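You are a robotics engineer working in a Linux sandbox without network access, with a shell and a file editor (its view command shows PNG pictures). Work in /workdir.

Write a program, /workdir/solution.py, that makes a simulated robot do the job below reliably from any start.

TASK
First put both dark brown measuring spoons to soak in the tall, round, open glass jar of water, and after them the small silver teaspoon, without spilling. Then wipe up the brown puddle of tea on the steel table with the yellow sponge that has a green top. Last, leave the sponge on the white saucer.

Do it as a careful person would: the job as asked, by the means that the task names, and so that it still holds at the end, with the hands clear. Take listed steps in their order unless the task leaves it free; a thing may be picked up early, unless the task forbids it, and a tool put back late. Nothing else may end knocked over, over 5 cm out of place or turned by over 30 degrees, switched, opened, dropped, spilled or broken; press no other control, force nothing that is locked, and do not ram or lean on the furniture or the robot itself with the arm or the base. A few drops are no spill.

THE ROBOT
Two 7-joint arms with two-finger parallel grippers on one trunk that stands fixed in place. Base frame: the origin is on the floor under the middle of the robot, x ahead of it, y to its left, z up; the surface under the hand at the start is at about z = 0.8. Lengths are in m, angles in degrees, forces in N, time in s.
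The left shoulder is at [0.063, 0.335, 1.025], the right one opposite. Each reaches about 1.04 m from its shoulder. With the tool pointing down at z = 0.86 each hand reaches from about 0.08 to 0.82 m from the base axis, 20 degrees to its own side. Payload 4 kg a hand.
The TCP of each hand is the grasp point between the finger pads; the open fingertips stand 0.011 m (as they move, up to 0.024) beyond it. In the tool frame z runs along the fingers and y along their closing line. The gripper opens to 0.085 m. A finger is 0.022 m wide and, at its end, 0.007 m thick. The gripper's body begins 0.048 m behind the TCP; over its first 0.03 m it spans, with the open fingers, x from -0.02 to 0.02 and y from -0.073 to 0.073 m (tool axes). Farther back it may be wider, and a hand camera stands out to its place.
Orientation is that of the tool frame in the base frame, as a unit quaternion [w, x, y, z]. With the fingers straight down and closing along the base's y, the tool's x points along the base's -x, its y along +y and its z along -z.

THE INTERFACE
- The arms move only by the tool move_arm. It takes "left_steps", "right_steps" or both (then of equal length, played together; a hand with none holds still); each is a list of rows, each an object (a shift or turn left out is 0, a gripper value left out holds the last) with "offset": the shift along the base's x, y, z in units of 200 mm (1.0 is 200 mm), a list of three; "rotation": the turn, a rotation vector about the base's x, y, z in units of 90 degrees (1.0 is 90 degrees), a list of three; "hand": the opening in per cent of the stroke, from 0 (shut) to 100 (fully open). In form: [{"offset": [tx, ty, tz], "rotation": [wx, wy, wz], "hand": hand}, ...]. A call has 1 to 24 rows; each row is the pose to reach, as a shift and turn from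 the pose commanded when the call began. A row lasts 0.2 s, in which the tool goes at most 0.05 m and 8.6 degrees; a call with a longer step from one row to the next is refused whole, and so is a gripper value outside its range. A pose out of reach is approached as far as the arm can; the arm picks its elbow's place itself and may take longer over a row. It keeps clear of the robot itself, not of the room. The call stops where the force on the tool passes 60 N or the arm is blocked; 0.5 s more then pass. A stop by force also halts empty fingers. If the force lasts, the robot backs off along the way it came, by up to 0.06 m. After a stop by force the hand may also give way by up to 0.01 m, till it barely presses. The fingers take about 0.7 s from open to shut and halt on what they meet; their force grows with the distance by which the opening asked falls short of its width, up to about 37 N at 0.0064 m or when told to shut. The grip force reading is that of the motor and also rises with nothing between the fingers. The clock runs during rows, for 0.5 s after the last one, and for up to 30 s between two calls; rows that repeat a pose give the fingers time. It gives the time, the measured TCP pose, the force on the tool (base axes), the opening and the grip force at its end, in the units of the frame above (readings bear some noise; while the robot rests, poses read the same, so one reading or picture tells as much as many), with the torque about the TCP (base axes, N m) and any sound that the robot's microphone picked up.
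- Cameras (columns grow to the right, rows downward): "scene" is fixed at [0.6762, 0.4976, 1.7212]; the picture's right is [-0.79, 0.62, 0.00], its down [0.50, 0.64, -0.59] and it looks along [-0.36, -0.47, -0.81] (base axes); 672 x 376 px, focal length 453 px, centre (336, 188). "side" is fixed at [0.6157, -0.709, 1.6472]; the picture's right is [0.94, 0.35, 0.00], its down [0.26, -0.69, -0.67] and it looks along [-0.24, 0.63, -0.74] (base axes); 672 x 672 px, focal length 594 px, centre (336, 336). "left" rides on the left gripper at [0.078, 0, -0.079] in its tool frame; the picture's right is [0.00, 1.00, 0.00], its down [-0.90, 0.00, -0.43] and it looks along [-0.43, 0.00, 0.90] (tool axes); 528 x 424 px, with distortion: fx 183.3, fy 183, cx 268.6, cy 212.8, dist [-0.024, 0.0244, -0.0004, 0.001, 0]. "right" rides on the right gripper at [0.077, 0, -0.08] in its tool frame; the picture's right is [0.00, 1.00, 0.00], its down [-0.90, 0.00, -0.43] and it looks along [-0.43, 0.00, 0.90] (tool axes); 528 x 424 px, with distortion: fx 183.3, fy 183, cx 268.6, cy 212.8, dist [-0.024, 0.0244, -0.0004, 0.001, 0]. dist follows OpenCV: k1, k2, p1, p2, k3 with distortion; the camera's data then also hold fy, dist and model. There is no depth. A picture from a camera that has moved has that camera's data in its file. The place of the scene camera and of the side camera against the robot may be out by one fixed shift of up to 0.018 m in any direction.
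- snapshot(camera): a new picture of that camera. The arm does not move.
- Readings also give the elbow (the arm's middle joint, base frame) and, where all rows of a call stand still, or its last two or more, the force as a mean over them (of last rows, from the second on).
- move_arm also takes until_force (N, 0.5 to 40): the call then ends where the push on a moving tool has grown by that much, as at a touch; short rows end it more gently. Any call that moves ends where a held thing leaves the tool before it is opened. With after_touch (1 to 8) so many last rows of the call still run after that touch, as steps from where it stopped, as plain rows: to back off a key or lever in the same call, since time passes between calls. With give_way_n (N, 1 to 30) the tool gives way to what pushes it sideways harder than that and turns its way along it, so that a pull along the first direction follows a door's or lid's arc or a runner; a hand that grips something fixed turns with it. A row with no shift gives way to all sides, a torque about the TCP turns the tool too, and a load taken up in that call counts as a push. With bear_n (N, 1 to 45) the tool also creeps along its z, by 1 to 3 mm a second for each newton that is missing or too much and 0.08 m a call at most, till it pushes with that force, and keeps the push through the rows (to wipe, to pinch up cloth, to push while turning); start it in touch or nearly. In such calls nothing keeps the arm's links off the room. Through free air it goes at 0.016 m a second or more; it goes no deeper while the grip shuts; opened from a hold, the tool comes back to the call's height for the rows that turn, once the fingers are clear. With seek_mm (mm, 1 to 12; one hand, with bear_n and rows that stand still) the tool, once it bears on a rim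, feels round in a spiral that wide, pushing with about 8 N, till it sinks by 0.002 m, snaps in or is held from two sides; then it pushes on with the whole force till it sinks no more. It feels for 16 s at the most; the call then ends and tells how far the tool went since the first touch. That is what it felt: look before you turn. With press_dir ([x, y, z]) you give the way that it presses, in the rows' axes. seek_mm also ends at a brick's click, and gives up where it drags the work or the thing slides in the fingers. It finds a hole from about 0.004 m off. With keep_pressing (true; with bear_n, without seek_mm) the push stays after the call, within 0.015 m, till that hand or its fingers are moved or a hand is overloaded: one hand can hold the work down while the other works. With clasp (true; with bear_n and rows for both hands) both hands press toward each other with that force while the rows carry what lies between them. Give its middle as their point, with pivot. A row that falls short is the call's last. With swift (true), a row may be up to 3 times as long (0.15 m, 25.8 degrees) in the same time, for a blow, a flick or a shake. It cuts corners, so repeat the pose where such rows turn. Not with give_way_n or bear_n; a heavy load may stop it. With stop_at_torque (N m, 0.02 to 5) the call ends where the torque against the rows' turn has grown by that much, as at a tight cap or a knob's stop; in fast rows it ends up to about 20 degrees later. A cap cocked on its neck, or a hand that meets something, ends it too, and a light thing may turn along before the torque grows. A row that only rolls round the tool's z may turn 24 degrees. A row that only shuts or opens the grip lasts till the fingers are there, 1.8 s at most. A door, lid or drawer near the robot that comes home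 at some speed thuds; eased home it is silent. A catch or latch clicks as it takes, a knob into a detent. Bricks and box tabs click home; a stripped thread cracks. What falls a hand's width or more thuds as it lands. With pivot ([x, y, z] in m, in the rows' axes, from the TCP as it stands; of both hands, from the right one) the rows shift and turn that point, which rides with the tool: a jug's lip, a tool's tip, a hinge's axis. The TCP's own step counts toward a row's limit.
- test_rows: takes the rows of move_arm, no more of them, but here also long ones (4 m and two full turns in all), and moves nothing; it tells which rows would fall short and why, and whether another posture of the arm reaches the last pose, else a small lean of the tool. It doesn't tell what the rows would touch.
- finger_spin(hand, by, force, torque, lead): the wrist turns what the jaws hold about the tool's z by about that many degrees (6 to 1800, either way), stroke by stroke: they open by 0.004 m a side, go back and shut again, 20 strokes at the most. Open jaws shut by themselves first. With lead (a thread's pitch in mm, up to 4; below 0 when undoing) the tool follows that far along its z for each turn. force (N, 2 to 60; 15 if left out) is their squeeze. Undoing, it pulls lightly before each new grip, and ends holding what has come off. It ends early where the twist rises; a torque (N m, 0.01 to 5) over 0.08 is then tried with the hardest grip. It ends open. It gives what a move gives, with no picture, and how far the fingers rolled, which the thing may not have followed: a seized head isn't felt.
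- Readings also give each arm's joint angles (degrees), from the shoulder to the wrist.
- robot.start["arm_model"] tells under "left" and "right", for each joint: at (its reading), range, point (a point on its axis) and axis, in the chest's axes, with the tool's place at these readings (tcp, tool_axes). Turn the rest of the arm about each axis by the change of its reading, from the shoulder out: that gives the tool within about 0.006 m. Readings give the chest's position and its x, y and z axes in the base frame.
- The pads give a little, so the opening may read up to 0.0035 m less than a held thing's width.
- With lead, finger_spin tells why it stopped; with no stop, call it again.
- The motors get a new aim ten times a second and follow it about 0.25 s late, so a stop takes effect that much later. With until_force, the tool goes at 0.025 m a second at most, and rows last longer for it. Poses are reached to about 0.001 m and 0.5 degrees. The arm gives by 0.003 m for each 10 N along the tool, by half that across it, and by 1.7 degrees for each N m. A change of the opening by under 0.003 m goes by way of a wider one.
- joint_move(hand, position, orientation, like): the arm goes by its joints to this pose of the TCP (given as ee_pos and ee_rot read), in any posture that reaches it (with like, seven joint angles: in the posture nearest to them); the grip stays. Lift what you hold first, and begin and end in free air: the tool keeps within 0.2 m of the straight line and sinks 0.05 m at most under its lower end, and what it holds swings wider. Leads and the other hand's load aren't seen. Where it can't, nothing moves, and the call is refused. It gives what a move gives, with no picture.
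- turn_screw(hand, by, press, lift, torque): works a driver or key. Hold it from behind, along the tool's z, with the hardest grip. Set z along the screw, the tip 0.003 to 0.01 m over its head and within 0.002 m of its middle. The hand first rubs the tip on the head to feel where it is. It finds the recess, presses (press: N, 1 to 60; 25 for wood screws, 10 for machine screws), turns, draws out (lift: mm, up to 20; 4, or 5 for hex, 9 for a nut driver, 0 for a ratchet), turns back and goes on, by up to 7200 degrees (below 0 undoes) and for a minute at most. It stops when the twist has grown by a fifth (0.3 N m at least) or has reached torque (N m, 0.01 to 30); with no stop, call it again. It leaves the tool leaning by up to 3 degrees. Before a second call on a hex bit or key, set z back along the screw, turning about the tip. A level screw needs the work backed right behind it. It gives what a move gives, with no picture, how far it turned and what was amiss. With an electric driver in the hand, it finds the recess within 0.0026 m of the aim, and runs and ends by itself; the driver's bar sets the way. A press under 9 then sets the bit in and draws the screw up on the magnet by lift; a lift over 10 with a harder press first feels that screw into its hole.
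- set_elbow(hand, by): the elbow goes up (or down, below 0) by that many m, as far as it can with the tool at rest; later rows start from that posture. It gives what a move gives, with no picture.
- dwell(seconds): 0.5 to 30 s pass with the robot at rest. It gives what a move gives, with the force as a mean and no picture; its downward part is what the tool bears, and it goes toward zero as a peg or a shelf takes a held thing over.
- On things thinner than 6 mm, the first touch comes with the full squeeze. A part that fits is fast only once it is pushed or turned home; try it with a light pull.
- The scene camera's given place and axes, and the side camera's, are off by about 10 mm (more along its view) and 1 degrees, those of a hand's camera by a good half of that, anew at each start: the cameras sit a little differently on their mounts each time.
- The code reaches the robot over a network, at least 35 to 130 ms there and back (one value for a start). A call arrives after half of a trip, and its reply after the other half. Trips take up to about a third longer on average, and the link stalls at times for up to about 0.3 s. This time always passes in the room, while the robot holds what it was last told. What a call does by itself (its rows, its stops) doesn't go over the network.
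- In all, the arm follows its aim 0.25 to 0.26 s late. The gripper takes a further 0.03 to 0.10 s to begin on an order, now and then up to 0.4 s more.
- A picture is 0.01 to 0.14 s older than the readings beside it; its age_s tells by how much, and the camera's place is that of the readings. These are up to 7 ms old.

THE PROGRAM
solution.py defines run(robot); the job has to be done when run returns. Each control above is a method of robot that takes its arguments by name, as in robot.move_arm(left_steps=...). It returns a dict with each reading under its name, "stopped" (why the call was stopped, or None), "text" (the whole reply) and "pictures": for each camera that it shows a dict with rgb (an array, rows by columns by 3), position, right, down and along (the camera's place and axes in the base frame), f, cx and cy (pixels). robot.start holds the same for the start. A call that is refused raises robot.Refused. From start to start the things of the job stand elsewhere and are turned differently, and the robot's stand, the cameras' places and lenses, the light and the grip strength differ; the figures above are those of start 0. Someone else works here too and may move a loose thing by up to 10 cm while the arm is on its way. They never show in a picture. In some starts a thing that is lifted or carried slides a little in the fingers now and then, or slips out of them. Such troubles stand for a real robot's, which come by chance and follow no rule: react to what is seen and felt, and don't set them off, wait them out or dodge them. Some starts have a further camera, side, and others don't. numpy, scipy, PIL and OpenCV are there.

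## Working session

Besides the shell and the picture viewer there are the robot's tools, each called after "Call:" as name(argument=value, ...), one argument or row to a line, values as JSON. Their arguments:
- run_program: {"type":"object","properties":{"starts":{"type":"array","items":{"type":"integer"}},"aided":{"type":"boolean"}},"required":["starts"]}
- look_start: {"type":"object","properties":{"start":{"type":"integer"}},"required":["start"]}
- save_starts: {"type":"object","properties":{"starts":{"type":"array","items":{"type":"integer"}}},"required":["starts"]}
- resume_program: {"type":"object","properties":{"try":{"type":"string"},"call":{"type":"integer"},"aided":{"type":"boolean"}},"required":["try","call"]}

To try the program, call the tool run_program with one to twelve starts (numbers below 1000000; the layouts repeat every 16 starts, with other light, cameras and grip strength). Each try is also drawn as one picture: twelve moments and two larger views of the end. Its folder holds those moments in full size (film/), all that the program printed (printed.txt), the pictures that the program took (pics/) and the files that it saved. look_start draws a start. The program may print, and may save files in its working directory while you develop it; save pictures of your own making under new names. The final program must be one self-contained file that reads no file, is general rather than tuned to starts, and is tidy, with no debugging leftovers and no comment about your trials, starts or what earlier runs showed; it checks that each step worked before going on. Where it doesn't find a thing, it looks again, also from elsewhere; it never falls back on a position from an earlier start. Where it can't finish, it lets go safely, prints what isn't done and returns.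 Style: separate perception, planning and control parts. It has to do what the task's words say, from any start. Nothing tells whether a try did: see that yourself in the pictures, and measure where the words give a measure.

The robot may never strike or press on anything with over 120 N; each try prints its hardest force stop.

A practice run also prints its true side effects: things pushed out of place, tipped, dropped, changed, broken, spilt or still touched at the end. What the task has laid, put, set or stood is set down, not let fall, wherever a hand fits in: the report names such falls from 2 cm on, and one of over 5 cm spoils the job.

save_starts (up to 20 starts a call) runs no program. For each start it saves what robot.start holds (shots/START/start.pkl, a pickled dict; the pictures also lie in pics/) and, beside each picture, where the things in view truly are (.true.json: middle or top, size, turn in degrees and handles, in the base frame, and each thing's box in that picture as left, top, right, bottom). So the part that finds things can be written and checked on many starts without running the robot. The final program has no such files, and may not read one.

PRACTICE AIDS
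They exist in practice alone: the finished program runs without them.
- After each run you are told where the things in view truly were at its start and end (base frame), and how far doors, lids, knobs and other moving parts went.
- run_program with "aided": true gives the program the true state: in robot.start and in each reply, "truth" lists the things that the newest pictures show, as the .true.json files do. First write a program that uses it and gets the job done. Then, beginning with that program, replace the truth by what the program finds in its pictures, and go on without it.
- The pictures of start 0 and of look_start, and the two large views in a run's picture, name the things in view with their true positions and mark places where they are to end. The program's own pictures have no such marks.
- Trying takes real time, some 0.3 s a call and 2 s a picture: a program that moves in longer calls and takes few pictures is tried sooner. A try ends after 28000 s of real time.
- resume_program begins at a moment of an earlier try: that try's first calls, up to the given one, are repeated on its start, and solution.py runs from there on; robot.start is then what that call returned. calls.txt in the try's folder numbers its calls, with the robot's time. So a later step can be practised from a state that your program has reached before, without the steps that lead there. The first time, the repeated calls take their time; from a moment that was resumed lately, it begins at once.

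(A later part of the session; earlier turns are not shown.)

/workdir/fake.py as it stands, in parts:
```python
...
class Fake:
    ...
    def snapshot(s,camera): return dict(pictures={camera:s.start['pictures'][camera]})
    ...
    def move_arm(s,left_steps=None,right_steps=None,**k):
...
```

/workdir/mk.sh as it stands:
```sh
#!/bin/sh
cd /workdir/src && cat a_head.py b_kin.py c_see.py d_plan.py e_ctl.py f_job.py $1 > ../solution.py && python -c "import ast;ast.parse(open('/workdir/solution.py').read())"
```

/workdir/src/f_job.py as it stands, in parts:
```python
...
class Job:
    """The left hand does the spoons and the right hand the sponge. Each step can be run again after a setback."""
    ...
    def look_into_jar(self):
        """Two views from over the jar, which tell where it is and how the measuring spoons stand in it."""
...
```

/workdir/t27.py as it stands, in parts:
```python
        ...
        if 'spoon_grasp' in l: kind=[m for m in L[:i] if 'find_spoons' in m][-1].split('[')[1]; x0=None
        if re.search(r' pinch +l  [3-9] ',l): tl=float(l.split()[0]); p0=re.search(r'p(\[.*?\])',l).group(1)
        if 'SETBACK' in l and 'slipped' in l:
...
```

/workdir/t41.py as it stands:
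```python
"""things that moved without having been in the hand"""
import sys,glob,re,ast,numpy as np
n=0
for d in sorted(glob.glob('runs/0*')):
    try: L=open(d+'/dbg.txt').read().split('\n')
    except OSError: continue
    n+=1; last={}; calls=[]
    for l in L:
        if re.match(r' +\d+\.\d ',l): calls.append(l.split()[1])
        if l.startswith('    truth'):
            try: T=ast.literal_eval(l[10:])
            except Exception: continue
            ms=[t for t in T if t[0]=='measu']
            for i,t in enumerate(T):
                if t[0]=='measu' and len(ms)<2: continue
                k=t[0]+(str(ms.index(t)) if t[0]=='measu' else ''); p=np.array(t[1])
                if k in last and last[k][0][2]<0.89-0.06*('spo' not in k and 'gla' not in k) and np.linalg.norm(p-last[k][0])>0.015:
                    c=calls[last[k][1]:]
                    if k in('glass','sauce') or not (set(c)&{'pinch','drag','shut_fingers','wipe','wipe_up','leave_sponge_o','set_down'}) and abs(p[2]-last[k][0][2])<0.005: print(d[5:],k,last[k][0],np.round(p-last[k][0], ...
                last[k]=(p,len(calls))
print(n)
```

Call:
run_program(
  starts=[68,76,31,40,78,80,81,82,83,85,86,87],
  aided=true,
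)

```text
start 68: the program ran to its end; ended at 310 s after 153 calls; force stops 0; side effects: none; picture: runs/028_start68/film.png
truly, at the start (base frame, m): measuring spoon middle [0.473, 0.249, 0.803], turned 0.0 degrees; glass storage jar middle [0.6, 0.05, 0.882], turned 64.0 degrees; measuring spoon middle [0.47, 0.178, 0.803], turned 0.0 degrees; teaspoon middle [0.423, 0.37, 0.807], turned -13.0 degrees; sponge middle [0.393, 0.058, 0.816]; saucer middle [0.456, -0.202, 0.81], turned 23.0 degrees
truly, at the end (base frame, m): measuring spoon middle [0.603, 0.041, 0.886], turned 101.0 degrees; glass storage jar middle [0.6, 0.05, 0.882], turned 64.0 degrees; measuring spoon middle [0.592, 0.047, 0.895], turned -71.0 degrees; teaspoon middle [0.6, 0.038, 0.864], turned 19.0 degrees; sponge middle [0.455, -0.202, 0.827]; saucer middle [0.456, -0.202, 0.81], turned 23.0 degrees; rock sugar tub middle [0.75, -0.51, 0.835], turned -87.0 degrees
truly, parts that move: front handle of the herb box turns from 0 (shut) to 95 (open) degrees: 0 at the start, 0 to 0 on the way, 0 at the end
The job is done.
t 310.3

start 76: the program ran to its end; ended at 298 s after 146 calls; force stops 0; side effects: none; picture: runs/028_start76/film.png
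truly, at the start (base frame, m): measuring spoon middle [0.423, 0.199, 0.803], turned 0.0 degrees; glass storage jar middle [0.628, 0.034, 0.882], turned 119.0 degrees; measuring spoon middle [0.42, 0.128, 0.803], turned 0.0 degrees; teaspoon middle [0.469, 0.539, 0.807], turned 176.0 degrees; sponge middle [0.46, -0.012, 0.816]; saucer middle [0.523, -0.381, 0.81], turned -146.0 degrees
truly, at the end (base frame, m): measuring spoon middle [0.636, 0.026, 0.889], turned 111.0 degrees; glass storage jar middle [0.628, 0.034, 0.882], turned 119.0 degrees; measuring spoon middle [0.627, 0.032, 0.894], turned -82.0 degrees; teaspoon middle [0.624, 0.014, 0.868], turned 147.0 degrees; sponge middle [0.524, -0.38, 0.827]; saucer middle [0.523, -0.381, 0.81], turned -146.0 degrees; soaking tub middle [0.457, 0.705, 0.847], turned -89.0 degrees; rock sugar tub middle [0.7, -0.56, 0.835], turned -87.0 degrees
truly, parts that move: front handle of the herb box turns from 0 (shut) to 95 (open) degrees: 0 at the start, 0 to 0 on the way, 0 at the end
The job is done.
t 297.6

start 31: the program ran to its end; ended at 408 s after 202 calls; force stops 0; side effects: none; picture: runs/028_start31/film.png
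truly, at the start (base frame, m): measuring spoon middle [0.423, 0.199, 0.803], turned 0.0 degrees; glass storage jar middle [0.727, -0.009, 0.882], turned 5.0 degrees; measuring spoon middle [0.42, 0.128, 0.803], turned 0.0 degrees; teaspoon middle [0.36, 0.411, 0.807], turned -152.0 degrees; sponge middle [0.34, -0.252, 0.816]; saucer middle [0.643, -0.326, 0.81], turned 133.0 degrees
truly, at the end (base frame, m): measuring spoon middle [0.722, -0.022, 0.886], turned 101.0 degrees; glass storage jar middle [0.727, -0.009, 0.882], turned 5.0 degrees; measuring spoon middle [0.739, -0.008, 0.896], turned 67.0 degrees; teaspoon middle [0.726, -0.021, 0.864], turned 155.0 degrees; sponge middle [0.644, -0.327, 0.827]; saucer middle [0.643, -0.326, 0.81], turned 133.0 degrees; soaking tub middle [0.457, 0.705, 0.847], turned -89.0 degrees; rock sugar tub middle [0.7, -0.56, 0.835], turned -87.0 degrees
truly, parts that move: front handle of the herb box turns from 0 (shut) to 95 (open) degrees: 0 at the start, 0 to 0 on the way, 0 at the end; front handle of the second large storage box turns from 0 (shut) to 95 (open) degrees: 0 at the start, 0 to 0 on the way, 0 at the end; front handle of the first large storage box turns from 0 (shut) to 95 (open) degrees: 0 at the start, 0 to 0 on the way, 0 at the end
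Setback: the left arm did not arrive: what it held slipped out.
The job is done.
t 408.2

start 40: the program ran to its end; ended at 298 s after 151 calls; force stops 0; side effects: none; picture: runs/028_start40/film.png
truly, at the start (base frame, m): measuring spoon middle [0.423, 0.199, 0.803], turned 0.0 degrees; glass storage jar middle [0.742, 0.368, 0.882], turned -103.0 degrees; measuring spoon middle [0.42, 0.128, 0.803], turned 0.0 degrees; teaspoon middle [0.361, 0.323, 0.807], turned 35.0 degrees; sponge middle [0.459, 0.033, 0.816]; saucer middle [0.488, -0.26, 0.81], turned 178.0 degrees
truly, at the end (base frame, m): measuring spoon middle [0.753, 0.368, 0.886], turned 166.0 degrees; glass storage jar middle [0.742, 0.368, 0.882], turned -103.0 degrees; measuring spoon middle [0.759, 0.339, 0.895], turned 170.0 degrees; teaspoon middle [0.761, 0.363, 0.868], turned 91.0 degrees; sponge middle [0.49, -0.259, 0.827]; saucer middle [0.488, -0.26, 0.81], turned 178.0 degrees; soaking tub middle [0.457, 0.705, 0.847], turned -89.0 degrees; rock sugar tub middle [0.7, -0.56, 0.835], turned -87.0 degrees
truly, parts that move: front handle of the herb box turns from 0 (shut) to 95 (open) degrees: 0 at the start, 0 to 0 on the way, 0 at the end; front handle of the second large storage box turns from 0 (shut) to 95 (open) degrees: 0 at the start, 0 to 0 on the way, 0 at the end; front handle of the first large storage box turns from 0 (shut) to 95 (open) degrees: 0 at the start, 0 to 0 on the way, 0 at the end
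The job is done.
t 297.5

start 78: the program ran to its end; ended at 424 s after 214 calls; force stops 0; side effects: none; picture: runs/028_start78/film.png
truly, at the start (base frame, m): measuring spoon middle [0.423, 0.199, 0.803], turned 0.0 degrees; glass storage jar middle [0.729, 0.08, 0.882], turned -165.0 degrees; measuring spoon middle [0.42, 0.128, 0.803], turned 0.0 degrees; teaspoon middle [0.403, 0.536, 0.807], turned -3.0 degrees; sponge middle [0.346, -0.058, 0.816]; saucer middle [0.438, -0.348, 0.81], turned -26.0 degrees
truly, at the end (base frame, m): measuring spoon middle [0.738, 0.074, 0.886], turned 127.0 degrees; glass storage jar middle [0.729, 0.08, 0.882], turned -165.0 degrees; measuring spoon middle [0.739, 0.083, 0.895], turned -71.0 degrees; teaspoon middle [0.738, 0.069, 0.867], turned -169.0 degrees; sponge middle [0.438, -0.348, 0.827]; saucer middle [0.438, -0.348, 0.81], turned -26.0 degrees; soaking tub middle [0.457, 0.705, 0.847], turned -89.0 degrees; rock sugar tub middle [0.7, -0.56, 0.835], turned -87.0 degrees
truly, parts that move: front handle of the herb box turns from 0 (shut) to 95 (open) degrees: 0 at the start, 0 to 0 on the way, 0 at the end
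Setback: the left arm did not arrive: what it held slipped out.
Setback: the left arm did not arrive: what it held slipped out.
The job is done.
t 424.0

start 80: the program ran to its end; ended at 376 s after 200 calls; force stops 0; side effects: none; picture: runs/028_start80/film.png
truly, at the start (base frame, m): measuring spoon middle [0.373, 0.199, 0.803], turned 0.0 degrees; glass storage jar middle [0.686, 0.18, 0.882], turned -151.0 degrees; measuring spoon middle [0.37, 0.128, 0.803], turned 0.0 degrees; teaspoon middle [0.321, 0.294, 0.807], turned 62.0 degrees; sponge middle [0.298, -0.138, 0.816]; saucer middle [0.382, -0.373, 0.81], turned -66.0 degrees
truly, at the end (base frame, m): measuring spoon middle [0.699, 0.181, 0.887], turned 139.0 degrees; glass storage jar middle [0.686, 0.18, 0.882], turned -151.0 degrees; measuring spoon middle [0.684, 0.151, 0.897], turned 169.0 degrees; teaspoon middle [0.7, 0.168, 0.868], turned 67.0 degrees; sponge middle [0.382, -0.373, 0.827]; saucer middle [0.382, -0.373, 0.81], turned -66.0 degrees; rock sugar tub middle [0.65, -0.56, 0.835], turned -87.0 degrees; soaking tub middle [0.407, 0.705, 0.847], turned -89.0 degrees
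truly, parts that move: front handle of the herb box turns from 0 (shut) to 95 (open) degrees: 0 at the start, 0 to 0 on the way, 0 at the end
Setback: the left arm did not arrive: what it held slipped out.
The job is done.
t 375.7

start 81: the program ran to its end; ended at 277 s after 135 calls; force stops 0; side effects: none; picture: runs/028_start81/film.png
truly, at the start (base frame, m): measuring spoon middle [0.373, 0.199, 0.803], turned 0.0 degrees; glass storage jar middle [0.502, -0.013, 0.882], turned 173.0 degrees; measuring spoon middle [0.37, 0.128, 0.803], turned 0.0 degrees; teaspoon middle [0.392, 0.393, 0.807], turned 129.0 degrees; sponge middle [0.513, 0.152, 0.816]; saucer middle [0.438, -0.464, 0.81], turned -74.0 degrees
truly, at the end (base frame, m): measuring spoon middle [0.505, -0.022, 0.886], turned 103.0 degrees; glass storage jar middle [0.502, -0.013, 0.882], turned 173.0 degrees; measuring spoon middle [0.484, -0.045, 0.896], turned 110.0 degrees; teaspoon middle [0.506, -0.03, 0.868], turned 34.0 degrees; sponge middle [0.438, -0.461, 0.827]; saucer middle [0.438, -0.464, 0.81], turned -74.0 degrees; rock sugar tub middle [0.65, -0.56, 0.835], turned -87.0 degrees; soaking tub middle [0.407, 0.705, 0.847], turned -89.0 degrees
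truly, parts that move: front handle of the herb box turns from 0 (shut) to 95 (open) degrees: 0 at the start, 0 to 0 on the way, 0 at the end; kettle switch turns from 0 (shut) to 14 (open) degrees: 0 at the start, 0 to 0 on the way, 0 at the end
The job is done.
t 276.7

start 82: the program ran to its end; ended at 379 s after 184 calls; force stops 0; side effects: none; picture: runs/028_start82/film.png
truly, at the start (base frame, m): measuring spoon middle [0.423, 0.199, 0.803], turned 0.0 degrees; glass storage jar middle [0.726, 0.331, 0.882], turned -95.0 degrees; measuring spoon middle [0.42, 0.128, 0.803], turned 0.0 degrees; teaspoon middle [0.416, 0.455, 0.807], turned -89.0 degrees; sponge middle [0.348, -0.073, 0.816]; saucer middle [0.375, -0.381, 0.81], turned -90.0 degrees
truly, at the end (base frame, m): measuring spoon middle [0.739, 0.329, 0.886], turned 143.0 degrees; glass storage jar middle [0.726, 0.331, 0.882], turned -95.0 degrees; measuring spoon middle [0.735, 0.298, 0.895], turned 139.0 degrees; teaspoon middle [0.742, 0.319, 0.868], turned 71.0 degrees; sponge middle [0.376, -0.381, 0.827]; saucer middle [0.375, -0.381, 0.81], turned -90.0 degrees; soaking tub middle [0.457, 0.705, 0.847], turned -89.0 degrees; rock sugar tub middle [0.7, -0.56, 0.835], turned -87.0 degrees
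truly, parts that move: front handle of the herb box turns from 0 (shut) to 95 (open) degrees: 0 at the start, 0 to 0 on the way, 0 at the end; front handle of the second large storage box turns from 0 (shut) to 95 (open) degrees: 0 at the start, 0 to 0 on the way, 0 at the end; front handle of the first large storage box turns from 0 (shut) to 95 (open) degrees: 0 at the start, 0 to 0 on the way, 0 at the end
Setback: the left arm did not arrive: what it held slipped out.
The job is done.
t 378.8

start 83: the program ran to its end; ended at 287 s after 135 calls; force stops 0; side effects: none; picture: runs/028_start83/film.png
truly, at the start (base frame, m): measuring spoon middle [0.423, 0.149, 0.803], turned 0.0 degrees; glass storage jar middle [0.695, 0.229, 0.882], turned 52.0 degrees; measuring spoon middle [0.42, 0.078, 0.803], turned 0.0 degrees; teaspoon middle [0.461, 0.465, 0.807], turned -108.0 degrees; sponge middle [0.466, -0.032, 0.816]; saucer middle [0.444, -0.228, 0.81], turned 109.0 degrees
truly, at the end (base frame, m): measuring spoon middle [0.698, 0.219, 0.886], turned 117.0 degrees; glass storage jar middle [0.695, 0.229, 0.882], turned 52.0 degrees; measuring spoon middle [0.73, 0.215, 0.895], turned 111.0 degrees; teaspoon middle [0.703, 0.214, 0.868], turned -178.0 degrees; sponge middle [0.446, -0.23, 0.827]; saucer middle [0.444, -0.228, 0.81], turned 109.0 degrees; soaking tub middle [0.457, 0.655, 0.847], turned -89.0 degrees; rock sugar tub middle [0.7, -0.61, 0.835], turned -87.0 degrees
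truly, parts that move: front handle of the herb box turns from 0 (shut) to 95 (open) degrees: 0 at the start, 0 to 0 on the way, 0 at the end; front handle of the second large storage box turns from 0 (shut) to 95 (open) degrees: 0 at the start, 0 to 0 on the way, 0 at the end; front handle of the first large storage box turns from 0 (shut) to 95 (open) degrees: 0 at the start, 0 to 0 on the way, 0 at the end
The job is done.
t 287.0

start 85: the program ran to its end; ended at 304 s after 145 calls; force stops 0; side effects: none; picture: runs/028_start85/film.png
truly, at the start (base frame, m): measuring spoon middle [0.423, 0.149, 0.803], turned 0.0 degrees; glass storage jar middle [0.539, 0.283, 0.882], turned -155.0 degrees; measuring spoon middle [0.42, 0.078, 0.803], turned 0.0 degrees; teaspoon middle [0.376, 0.276, 0.807], turned -172.0 degrees; sponge middle [0.417, -0.056, 0.816]; saucer middle [0.418, -0.415, 0.81], turned 133.0 degrees
truly, at the end (base frame, m): measuring spoon middle [0.532, 0.271, 0.887], turned 92.0 degrees; glass storage jar middle [0.539, 0.283, 0.882], turned -155.0 degrees; measuring spoon middle [0.559, 0.278, 0.895], turned 76.0 degrees; teaspoon middle [0.541, 0.267, 0.867], turned 154.0 degrees; sponge middle [0.419, -0.416, 0.827]; saucer middle [0.418, -0.415, 0.81], turned 133.0 degrees; soaking tub middle [0.457, 0.655, 0.847], turned -89.0 degrees; rock sugar tub middle [0.7, -0.61, 0.835], turned -87.0 degrees
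truly, parts that move: front handle of the herb box turns from 0 (shut) to 95 (open) degrees: 0 at the start, 0 to 0 on the way, 0 at the end; front handle of the second large storage box turns from 0 (shut) to 95 (open) degrees: 0 at the start, 0 to 0 on the way, 0 at the end; front handle of the first large storage box turns from 0 (shut) to 95 (open) degrees: 0 at the start, 0 to 0 on the way, 0 at the end
The job is done.
t 303.6

start 86: the program ran to its end; ended at 303 s after 140 calls; force stops 0; side effects: none; picture: runs/028_start86/film.png
truly, at the start (base frame, m): measuring spoon middle [0.373, 0.199, 0.803], turned 0.0 degrees; glass storage jar middle [0.619, 0.288, 0.882], turned 142.0 degrees; measuring spoon middle [0.37, 0.128, 0.803], turned 0.0 degrees; teaspoon middle [0.302, 0.382, 0.807], turned -36.0 degrees; sponge middle [0.282, -0.172, 0.816]; saucer middle [0.314, -0.344, 0.81], turned 3.0 degrees
truly, at the end (base frame, m): measuring spoon middle [0.626, 0.284, 0.888], turned 156.0 degrees; glass storage jar middle [0.619, 0.288, 0.882], turned 142.0 degrees; measuring spoon middle [0.621, 0.26, 0.897], turned 178.0 degrees; teaspoon middle [0.642, 0.286, 0.87], turned 101.0 degrees; sponge middle [0.315, -0.344, 0.827]; saucer middle [0.314, -0.344, 0.81], turned 3.0 degrees; rock sugar tub middle [0.65, -0.56, 0.835], turned -87.0 degrees; soaking tub middle [0.407, 0.705, 0.847], turned -89.0 degrees
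truly, parts that move: front handle of the herb box turns from 0 (shut) to 95 (open) degrees: 0 at the start, 0 to 0 on the way, 0 at the end; front handle of the second large storage box turns from 0 (shut) to 95 (open) degrees: 0 at the start, 0 to 0 on the way, 0 at the end; front handle of the first large storage box turns from 0 (shut) to 95 (open) degrees: 0 at the start, 0 to 0 on the way, 0 at the end
The job is done.
t 303.2

start 87: the program ran to its end; ended at 282 s after 136 calls; force stops 0; side effects: none; picture: runs/028_start87/film.png
truly, at the start (base frame, m): measuring spoon middle [0.473, 0.149, 0.803], turned 0.0 degrees; glass storage jar middle [0.805, 0.2, 0.882], turned 140.0 degrees; measuring spoon middle [0.47, 0.078, 0.803], turned 0.0 degrees; teaspoon middle [0.458, 0.314, 0.807], turned 134.0 degrees; sponge middle [0.432, -0.153, 0.816]; saucer middle [0.521, -0.435, 0.81], turned -1.0 degrees
truly, at the end (base frame, m): measuring spoon middle [0.808, 0.197, 0.893], turned 126.0 degrees; glass storage jar middle [0.805, 0.2, 0.882], turned 140.0 degrees; measuring spoon middle [0.806, 0.198, 0.894], turned -122.0 degrees; teaspoon middle [0.83, 0.197, 0.87], turned 100.0 degrees; sponge middle [0.52, -0.434, 0.827]; saucer middle [0.521, -0.435, 0.81], turned -1.0 degrees; soaking tub middle [0.507, 0.655, 0.847], turned -89.0 degrees
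truly, parts that move: front handle of the herb box turns from 0 (shut) to 95 (open) degrees: 0 at the start, 0 to 0 on the way, 0 at the end; front handle of the second large storage box turns from 0 (shut) to 95 (open) degrees: 0 at the start, 0 to 0 on the way, 0 at the end; front handle of the first large storage box turns from 0 (shut) to 95 (open) degrees: 0 at the start, 0 to 0 on the way, 0 at the end
The job is done.
t 282.1
```

```bash
cd /workdir && python t27.py 'runs/028*' | cut -c1-170; python t41.py | grep 028_; head -12 t16.py | cut -c1-200; head -8 t15.py | cut -c1-200; grep -c "SETBACK" runs/028*/dbg.txt | tr '\n' ' '; grep -h "SETBACK" runs/028*/dbg.txt | sort | uniq -c | cut -c1-160
```

```text
028_start80 teasp [0.321 0.294 0.807] [0.057 0.057 0.   ] ['reach_down']
import sys,glob,re,ast,numpy as np
np.set_printoptions(precision=3,suppress=True,linewidth=200)
for d in sorted(sum((glob.glob(a) for a in sys.argv[1:]),[])):
    L=open(d+'/dbg.txt').read().split('\n'); T=None; dip=None; out=[]
    for i,l in enumerate(L):
        if l.startswith('    truth'): T=ast.literal_eval(l[10:])
        if 'plan_dip Dip' in l: dip=l
        if re.search(r'dip_spoon +l  1 ',l):
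            T2=next((ast.literal_eval(m[10:]) for m in L[i:] if m.startswith('    truth') and 'glass' in m),None)
            j=[t for t in T if t[0]=='glass']; j2=[t for t in T2 if t[0]=='glass']
            if not j: continue
            j=j[0];j2=j2[0]; c=np.array([*j[1][:2],0]); c2=np.array([*j2[1][:2],0])
from pv import *
def flat(v,mid):
    l,sh=v.down_to(1.2).from_above(ground_grid(mid-0.11,mid+0.11),TABLE_Z); im=np.clip(np.exp(l)-12,0,255)[...,::-1]
    im=np.clip(im*120/np.median(im),0,255).astype(np.uint8)
    return cv2.resize(im[:88,:88],None,fx=2,fy=2,interpolation=cv2.INTER_CUBIC)
def one(d):
    L=load(d); idx=[i for i,e in enumerate(L) if e['cam']=='right' and e['tag']=='look_from_both_sides']
    mid=L[idx[-1]]['scene']['puddle'].mean(0); b=[i for i,e in enumerate(L) if e['cam']=='right' and e['tag']=='sweep'][1]
runs/028_start31/dbg.txt:2 runs/028_start40/dbg.txt:0 runs/028_start68/dbg.txt:0 runs/028_start76/dbg.txt:0 runs/028_start78/dbg.txt:2 runs/028_start80/dbg.txt:2 runs/028_start81/dbg.txt:0 runs/028_start82/dbg.txt:1 runs/028_start83/dbg.txt:0 runs/028_start85/dbg.txt:0 runs/028_start86/dbg.txt:0 runs/028_start87/dbg.txt:0       1 SETBACK the left arm did not arrive: stopped in row 1 (left hand): the held thing left the tool; the commanded pose is now the measured one
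      5 SETBACK the left arm did not arrive: what it held slipped out
      1 SETBACK the teaspoon is not where it wasTraceback (most recent call last):
  File "/workdir/t27.py", line 18, in <module>
    print(f"{d[5:]:12} {kind[:5]} {m.split()[1]:10} +{float(m.split()[0])-tl:4.1f}s hand {p} ->",c and f"{c[1]} tilt {c[3]} moved {(np.array(c[1])-p)[:2]}")
                                                                          ^^
NameError: name 'tl' is not defined. Did you mean: 'l'?
```

```bash
cd /workdir && sed -i "s/ pinch +l  \[3-9\] / shut_fingers +l  1 /" t27.py && python t27.py 'runs/028*' | cut -c1-170; sed -n 12,30p t16.py | cut -c1-240; python t16.py 'runs/028*' | cut -c1-200; sed -n 9,20p t15.py | cut -c1-220
```

```text
028_start31  measu carry_spoon + 7.6s hand [0.514 0.124 0.936] -> [0.47, 0.164, 0.803] tilt 6 moved [-0.044  0.04 ]
028_start78  measu carry_spoon + 6.6s hand [0.521 0.153 0.94 ] -> [0.476, 0.199, 0.803] tilt 6 moved [-0.045  0.046]
028_start78  teasp carry_spoon +10.2s hand [0.587 0.167 1.038] -> [0.552, 0.159, 0.807] tilt 0 moved [-0.035 -0.008]
028_start80  teasp carry_spoon + 4.0s hand [0.371 0.338 0.879] -> [0.375, 0.343, 0.807] tilt 18 moved [0.004 0.005]
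028_start82  teasp carry_spoon + 5.0s hand [0.418 0.47  0.878] -> [0.417, 0.457, 0.807] tilt 0 moved [-0.001 -0.013]
12 runs
            j=j[0];j2=j2[0]; c=np.array([*j[1][:2],0]); c2=np.array([*j2[1][:2],0])
            F=re.search(r'F(\[.*?\])',l).group(1)
            mv=np.linalg.norm(c2-c)*1000; dy=(j2[2]-j[2]+180)%360-180
            sp=lambda T,c:[(t[0][0],*np.round((np.array(t[1])-c)*1000).astype(int).tolist(),int(t[2]),t[3]) for t in T if t[0] in('measu','teasp') and np.hypot(*(np.array(t[1])-c)[:2])<0.08]
            a=sp(T,c); b=sp(T2,c2)
            if mv>1.2 or abs(dy)>1 or any(x[0]=='t' for x in a): print(d[5:],f'moved {mv:.0f} {dy:.0f}',F,'\n     ',a,'\n     ',b)
028_start31 moved 0 0 [0.1, -0.1, -0.8] 
      [('m', -2, -12, 886, 107, 61), ('m', 28, -17, 894, 103, 77), ('t', -32, -7, 973, 89, 91)] 
      [('m', -5, -13, 886, 101, 62), ('m', 12, 1, 896, 67, 105), ('t', -1, -12, 864, 155, 62)]
028_start40 moved 0 0 [-0.1, 0.0, -0.2] 
      [('m', 11, 1, 886, 165, 61), ('m', 18, -28, 894, 167, 77), ('t', 17, 25, 976, 171, 88)] 
      [('m', 11, 0, 886, 166, 61), ('m', 17, -29, 895, 170, 80), ('t', 19, -5, 868, 91, 87)]
028_start68 moved 0 0 [0.5, -0.6, 0.6] 
      [('m', 6, -9, 886, 104, 61), ('m', -8, -3, 895, -70, 115), ('t', 30, -3, 973, 100, 80)] 
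      [('m', 3, -9, 886, 101, 61), ('m', -8, -3, 895, -71, 115), ('t', 0, -12, 864, 19, 113)]
028_start76 moved 0 0 [-0.1, 0.3, 0.4] 
      [('m', 5, -9, 886, 103, 61), ('m', -6, -1, 895, -83, 116), ('t', -29, -3, 972, -39, 92)] 
      [('m', 8, -8, 889, 111, 68), ('m', -1, -2, 894, -82, 117), ('t', -4, -20, 868, 147, 67)]
028_start78 moved 0 0 [-0.2, 0.5, -0.2] 
      [('m', -1, -13, 886, 112, 61), ('m', 8, 3, 895, -70, 114), ('t', -24, -17, 971, -21, 91)] 
      [('m', 9, -6, 886, 127, 61), ('m', 10, 3, 895, -71, 114), ('t', 9, -11, 867, -169, 75)]
028_start80 moved 0 0 [0.1, -0.1, -0.1] 
      [('m', 14, -2, 886, 136, 62), ('m', 1, -28, 892, 140, 75), ('t', 28, 20, 973, -163, 88)] 
      [('m', 13, 1, 887, 139, 63), ('m', -2, -29, 897, 169, 98), ('t', 14, -12, 868, 67, 76)]
028_start81 moved 0 0 [-0.2, -0.7, -0.7] 
      [('m', 3, -9, 886, 103, 61), ('m', -18, -33, 896, 109, 80), ('t', 30, 0, 969, 107, 81)] 
      [('m', 3, -9, 886, 103, 61), ('m', -18, -32, 896, 110, 81), ('t', 4, -17, 868, 34, 90)]
028_start82 moved 0 0 [0.5, 0.4, -0.1] 
      [('m', 13, -2, 886, 143, 62), ('m', 12, -32, 895, 144, 76), ('t', 27, 19, 970, 159, 85)] 
      [('m', 13, -2, 886, 143, 62), ('m', 9, -33, 895, 139, 76), ('t', 16, -12, 868, 71, 99)]
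028_start83 moved 0 0 [0.9, -0.6, 0.5] 
      [('m', 3, -9, 886, 117, 61), ('m', 35, -14, 895, 111, 79), ('t', -23, -16, 967, 109, 81)] 
      [('m', 3, -10, 886, 117, 61), ('m', 35, -14, 895, 111, 79), ('t', 8, -15, 868, -178, 90)]
028_start85 moved 0 0 [0.7, 0.8, 1.0] 
      [('m', -5, -12, 886, 96, 61), ('m', 24, -21, 895, 89, 81), ('t', -29, -8, 969, 92, 83)] 
      [('m', -7, -12, 887, 92, 62), ('m', 20, -5, 895, 76, 102), ('t', 2, -16, 867, 154, 65)]
028_start86 moved 0 0 [-0.4, 0.6, 0.7] 
      [('m', 10, -3, 886, 153, 61), ('m', 18, -34, 895, 155, 78), ('t', 18, 24, 969, 157, 81)] 
      [('m', 7, -4, 888, 156, 68), ('m', 2, -28, 897, 178, 100), ('t', 23, -2, 870, 101, 81)]
028_start87 moved 0 0 [-0.6, 1.0, 0.0] 
      [('m', 9, -4, 886, 153, 61), ('m', 17, -36, 896, 156, 78), ('t', 20, 22, 967, 154, 80)] 
      [('m', 3, -3, 893, 126, 90), ('m', 1, -2, 894, -122, 116), ('t', 25, -3, 870, 100, 82)]
    return [flat(lview(L,b),mid),flat(lview(L,idx[-1]),mid)],f'{d[5:].replace("_start"," ")} x{len(idx)//2}'
R=pmap(one,sorted(sum((glob.glob(a) for a in sys.argv[1:]),[])))
cv2.imwrite('v/a.png',montage(sum((r[0] for r in R),[]),8,1.0,[l for r in R for l in (r[1],'')]))
```

```bash
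cd /workdir && cat > src/x_resume.py <<'E'

SOAKED=2
_run2=run
def run(robot):
    robot.move_arm(left_steps=[{'offset':[0,0,0.15*i]} for i in range(1,9)])
    start=dict(robot.move_arm(left_steps=[{'hand':100}])); start['pictures']={c:robot.snapshot(camera=c)['pictures'][c] for c in('left','right')}
    class R:
        Refused=robot.Refused
        def __getattr__(s,n): return start if n=='start' else getattr(robot,n)
    _i=Job.__init__
    def j(s,r): _i(s,r); s.soaking['measuring spoon']=SOAKED
    Job.__init__=j
    _g=Job.get_bearings
    def g(s): _g(s); s.look_into_jar()
    Job.get_bearings=g
    _run2(R())
E
./mk.sh "x_spy.py x_resume.py"
```

```text
(no output)
```

Call:
resume_program(
  try="027_start76",
  call=94,
  aided=true,
)

```text
start 76: the program ran to its end; ended at 2472 s after 994 calls; force stops 0; side effects: none; picture: runs/029_start76/film.png
truly, at the start (base frame, m): measuring spoon middle [0.423, 0.199, 0.803], turned 0.0 degrees; glass storage jar middle [0.628, 0.034, 0.882], turned 119.0 degrees; measuring spoon middle [0.42, 0.128, 0.803], turned 0.0 degrees; teaspoon middle [0.469, 0.539, 0.807], turned 176.0 degrees; sponge middle [0.46, -0.012, 0.816]; saucer middle [0.523, -0.381, 0.81], turned -146.0 degrees
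truly, at the end (base frame, m): measuring spoon middle [0.635, 0.025, 0.886], turned 104.0 degrees; glass storage jar middle [0.628, 0.034, 0.882], turned 119.0 degrees; measuring spoon middle [0.617, 0.032, 0.895], turned -75.0 degrees; teaspoon middle [0.492, 0.581, 0.807], turned 173.0 degrees; sponge middle [0.523, -0.381, 0.827]; saucer middle [0.523, -0.381, 0.81], turned -146.0 degrees; soaking tub middle [0.457, 0.705, 0.847], turned -89.0 degrees; rock sugar tub middle [0.7, -0.56, 0.835], turned -87.0 degrees
truly, parts that move: front handle of the herb box turns from 0 (shut) to 95 (open) degrees: 0 at the start, 0 to 0 on the way, 0 at the end; front handle of the first large storage box turns from 0 (shut) to 95 (open) degrees: 0 at the start, 0 to 0 on the way, 0 at the end; front handle of the second large storage box turns from 0 (shut) to 95 (open) degrees: 0 at the start, 0 to 0 on the way, 0 at the end
Setback: the jar is not found.
Setback: the fingers don't get round the teaspoon.
Setback: the fingers don't get round the teaspoon.
Setback: the teaspoon is not where it was.
Setback: the fingers don't get round the teaspoon.
Setback: the fingers don't get round the teaspoon.
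Setback: the teaspoon is not where it was.
Setback: the fingers don't get round the teaspoon.
Setback: the teaspoon is not where it was.
Setback: the teaspoon is not where it was.
Setback: the teaspoon is not where it was.
Setback: the teaspoon is not where it was.
Setback: the teaspoon is not where it was.
Setback: the teaspoon is not where it was.
Setback: the teaspoon is not where it was.
Not done: put all the spoons to soak.
t 2472.1
```

```bash
cd /workdir; ./mk.sh; F=runs/029_start76/dbg.txt; ls -la runs/029_start76 | cut -c20-; grep -n "SETBACK" $F | head -8; grep -n "find_jar" $F | head -4; L=$(grep -n "SETBACK the fingers" $F | head -1 | cut -d: -f1); awk -v a=$((L-85)) -v b=$L 'NR>=a && NR<=b' $F | grep -v "  pic \|find_spoons\|look_at_spoon" | sed -E "s/truth .*\('teasp', ([^)]*)\).*/truth tea \1/" | uniq | cut -c1-190
```

```text
t agent     4096 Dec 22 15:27 .
t agent     4096 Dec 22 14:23 ..
t agent    23495 Jan  1  1970 calls.txt
t agent   158983 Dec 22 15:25 dbg.txt
t agent     4096 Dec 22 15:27 film
t agent  1352847 Jan  1  1970 film.png
t agent 67537821 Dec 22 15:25 log.pkl
t agent    20480 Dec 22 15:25 pics
t agent      720 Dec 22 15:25 printed.txt
t agent   102486 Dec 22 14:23 solution.py
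26:SETBACK the jar is not found
162:SETBACK the fingers don't get round the teaspoon
279:SETBACK the fingers don't get round the teaspoon
381:SETBACK the teaspoon is not where it was
498:SETBACK the fingers don't get round the teaspoon
619:SETBACK the fingers don't get round the teaspoon
673:SETBACK the teaspoon is not where it was
795:SETBACK the fingers don't get round the teaspoon
21:    find_jar None (0.7s)
44:    find_jar [0.6287 0.0341] (0.6s)
66:    find_jar [0.6279 0.0332] (0.8s)
76:    find_jar [0.6287 0.0337] (0.1s)
    find_standing [[[-0.008 -0.032 0.821 ] [-0.024 0.04 0.9742]], [[-0. 0.024 0.843 ] [ 0.012 -0.048 0.9965]]] (1.2s)
    truth tea [0.513, 0.585, 0.807], 171.0, 18
    possible_spoons [[1.429, teaspoon[  0.5128   0.586  169.7836]]] (0.6s)
    spoon_grasp Grasp(pose=array([ 0.5266, 0.5836, 0.8235, 349.7836, 0. , 0. ]), opening=np.float64(0.023933333333333334)) (0.0s)
   335.9 reach_down     l  9   p[0.5265, 0.5843, 0.8936] q[-3, 44, 48, 83, -34, 68, -115] F[0.4, 0.2, 0.2] w0.0234 g0.1  
   337.8 reach_down     l 16 U p[0.5265, 0.5847, 0.8782] q[-3, 45, 47, 84, -35, 66, -114] F[-0.8, 0.2, 1.4] w0.0234 g0.1 stopped in row 6 (left hand): the force on the tool changed by as muc
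   339.6 pick_spoon     l  6   p[0.5274, 0.5848, 0.9274] q[-2, 42, 49, 80, -32, 72, -116] F[0.7, -0.6, -0.6] w0.0234 g0.1  
    truth tea [0.513, 0.585, 0.807], 171.0, 18
    possible_spoons [[1.668, teaspoon[  0.5136   0.5859 169.1571]]] (0.4s)
    spoon_grasp None (0.1s)
    spoon_grasp Grasp(pose=array([ 0.5074, 0.5486, 0.8235, 349.1571, 0. , 0. ]), opening=np.float64(0.023933333333333334)) (0.0s)
    plan_drag [Grasp(pose=array([ 0.4686, 0.5888, 0.831 , 105. , 15. , 0. ]), opening=0.0), [-0.02 -0.0346]] (1.2s)
   350.0 reach_down     l 17   p[0.5007, 0.5473, 1.0297] q[-18, 32, 14, 67, -5, 89, 19] F[0.0, 0.6, 0.0] w0.0001 g35.1  
   354.0 reach_down     l 17   p[0.4689, 0.5891, 0.9] q[-23, 31, 1, 96, 18, 53, 87] F[0.4, 0.7, -0.2] w0.0001 g35.9  
   357.7 reach_down     l 15 U p[0.4674, 0.5885, 0.8367] q[-22, 36, 2, 100, 20, 43, 83] F[-0.1, -0.4, 0.7] w0.0001 g35.4  
   360.2 reach_down     l 13 U p[0.4688, 0.5882, 0.8311] q[-22, 37, 2, 101, 20, 42, 83] F[0.0, -0.6, 0.4] w0.0001 g35.5 stopped in row 10 (left hand): the force on the tool changed by as muc
   361.5 shut_fingers   l  3   p[0.4694, 0.5892, 0.8323] q[-22, 37, 2, 100, 20, 42, 83] F[0.3, 0.5, 0.4] w0.0001 g34.8  
   362.3 shut_fingers   l  1   p[0.4693, 0.5891, 0.8323] q[-22, 37, 2, 100, 20, 42, 83] F[0.2, 0.3, 0.1] w0.0001 g35.3  
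   364.7 drag           l  9   p[0.4488, 0.5532, 0.8314] q[-18, 34, 2, 107, 21, 40, 79] F[0.2, 0.3, -0.1] w0.0001 g35.1  
   365.6 drag           l  1   p[0.4489, 0.5533, 0.8313] q[-18, 34, 2, 107, 21, 40, 79] F[0.7, -0.1, 0.5] w0.0001 g35.1  
   367.4 drag           l  6   p[0.4488, 0.5533, 0.8811] q[-20, 29, 1, 104, 20, 47, 82] F[-0.2, 0.6, -0.2] w0.0001 g35.0  
    truth tea [0.503, 0.57, 0.807], 176.0, 13
    possible_spoons [[1.878, teaspoon[  0.5033   0.5705 177.2665]]] (0.5s)
    spoon_grasp None (0.1s)
    spoon_grasp Grasp(pose=array([ 0.5104, 0.5305, 0.8235, 357.2665, 0. , 0. ]), opening=np.float64(0.023933333333333334)) (0.0s)
    plan_drag [Grasp(pose=array([ 0.4559, 0.5728, 0.829 , 105. , 0. , 0. ]), opening=0.0), [-0.0069 -0.0394]] (1.3s)
   384.6 reach_down     l 18   p[0.5076, 0.5226, 0.9222] q[-7, 28, 22, 96, -10, 52, -5] F[0.3, 0.0, 0.8] w0.0001 g35.1  
   388.8 reach_down     l 18   p[0.4561, 0.5723, 0.8988] q[-36, 30, -7, 95, 4, 55, 103] F[0.3, -0.6, -0.3] w0.0001 g36.0  
   392.6 reach_down     l 15 U p[0.4553, 0.5716, 0.8338] q[-35, 36, -6, 100, 5, 45, 102] F[-0.6, -0.2, -0.2] w0.0001 g35.4  
   394.2 reach_down     l 12 U p[0.4557, 0.5728, 0.832] q[-36, 36, -6, 100, 5, 44, 102] F[-0.2, 0.1, 0.5] w0.0001 g33.9 stopped in row 5 (left hand): the force on the tool changed by as much
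   395.4 shut_fingers   l  3   p[0.4561, 0.5729, 0.833] q[-36, 36, -6, 100, 5, 44, 102] F[-0.1, -0.1, -0.4] w0.0001 g34.9  
   396.2 shut_fingers   l  1   p[0.456, 0.5728, 0.8329] q[-36, 36, -6, 100, 5, 44, 102] F[-0.1, 0.0, -0.1] w0.0001 g35.0  
   398.6 drag           l  9   p[0.4481, 0.5342, 0.8338] q[-32, 33, -6, 105, 5, 42, 98] F[-0.7, -0.1, 0.1] w0.0001 g35.5  
   399.5 drag           l  1   p[0.4481, 0.5344, 0.8337] q[-32, 33, -6, 105, 5, 42, 98] F[-0.1, -0.1, 0.1] w0.0001 g36.0  
   401.3 drag           l  6   p[0.448, 0.5338, 0.8836] q[-33, 28, -7, 102, 5, 50, 99] F[0.0, 0.2, -0.4] w0.0001 g35.5  
    truth tea [0.502, 0.57, 0.807], 176.0, 13
    possible_spoons [[1.681, teaspoon[  0.5022   0.5705 177.4266]]] (0.5s)
    spoon_grasp None (0.1s)
    spoon_grasp Grasp(pose=array([ 0.5092, 0.5305, 0.8235, 357.4266, 0. , 0. ]), opening=np.float64(0.023933333333333334)) (0.0s)
    plan_drag [Grasp(pose=array([ 0.4547, 0.5726, 0.829 , 105. , 0. , 0. ]), opening=0.0), [-0.0069 -0.0394]] (1.2s)
   418.6 reach_down     l 19   p[0.4899, 0.5291, 1.0306] q[-9, 24, 24, 80, -9, 78, 7] F[0.1, 0.0, -0.4] w0.0001 g35.6  
   423.0 reach_down     l 19   p[0.4545, 0.5725, 0.8997] q[-29, 29, 4, 96, -2, 55, 109] F[-0.1, 0.2, 0.6] w0.0001 g35.4  
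   426.8 reach_down     l 16 U p[0.4545, 0.5731, 0.8332] q[-30, 35, 3, 100, -3, 44, 109] F[0.2, 0.7, 0.5] w0.0001 g35.4  
   428.5 reach_down     l 12 U p[0.4551, 0.5726, 0.832] q[-30, 36, 3, 100, -3, 44, 109] F[0.4, -0.2, 0.6] w0.0001 g34.0 stopped in row 5 (left hand): the force on the tool changed by as much
   429.7 shut_fingers   l  3   p[0.4551, 0.5727, 0.8321] q[-30, 36, 3, 100, -3, 44, 109] F[0.2, 0.2, 0.4] w0.0001 g34.2  
   430.6 shut_fingers   l  1   p[0.4551, 0.5727, 0.8321] q[-30, 36, 3, 100, -3, 44, 109] F[0.0, 0.2, 0.2] w0.0001 g34.1  
   433.0 drag           l  9   p[0.448, 0.5335, 0.8328] q[-26, 33, 3, 105, -2, 42, 105] F[0.3, -1.0, -0.1] w0.0001 g35.1  
   433.8 drag           l  1   p[0.4482, 0.5338, 0.8326] q[-26, 33, 3, 105, -2, 42, 105] F[0.0, 0.0, 0.1] w0.0001 g35.3  
   435.6 drag           l  6   p[0.4479, 0.5323, 0.8832] q[-26, 28, 3, 102, -2, 50, 104] F[-1.0, -0.1, -0.1] w0.0001 g36.0  
    truth tea [0.502, 0.57, 0.807], 176.0, 13
    possible_spoons [[1.407, teaspoon[  0.5039   0.5701 177.3631]]] (0.5s)
SETBACK the fingers don't get round the teaspoon
```

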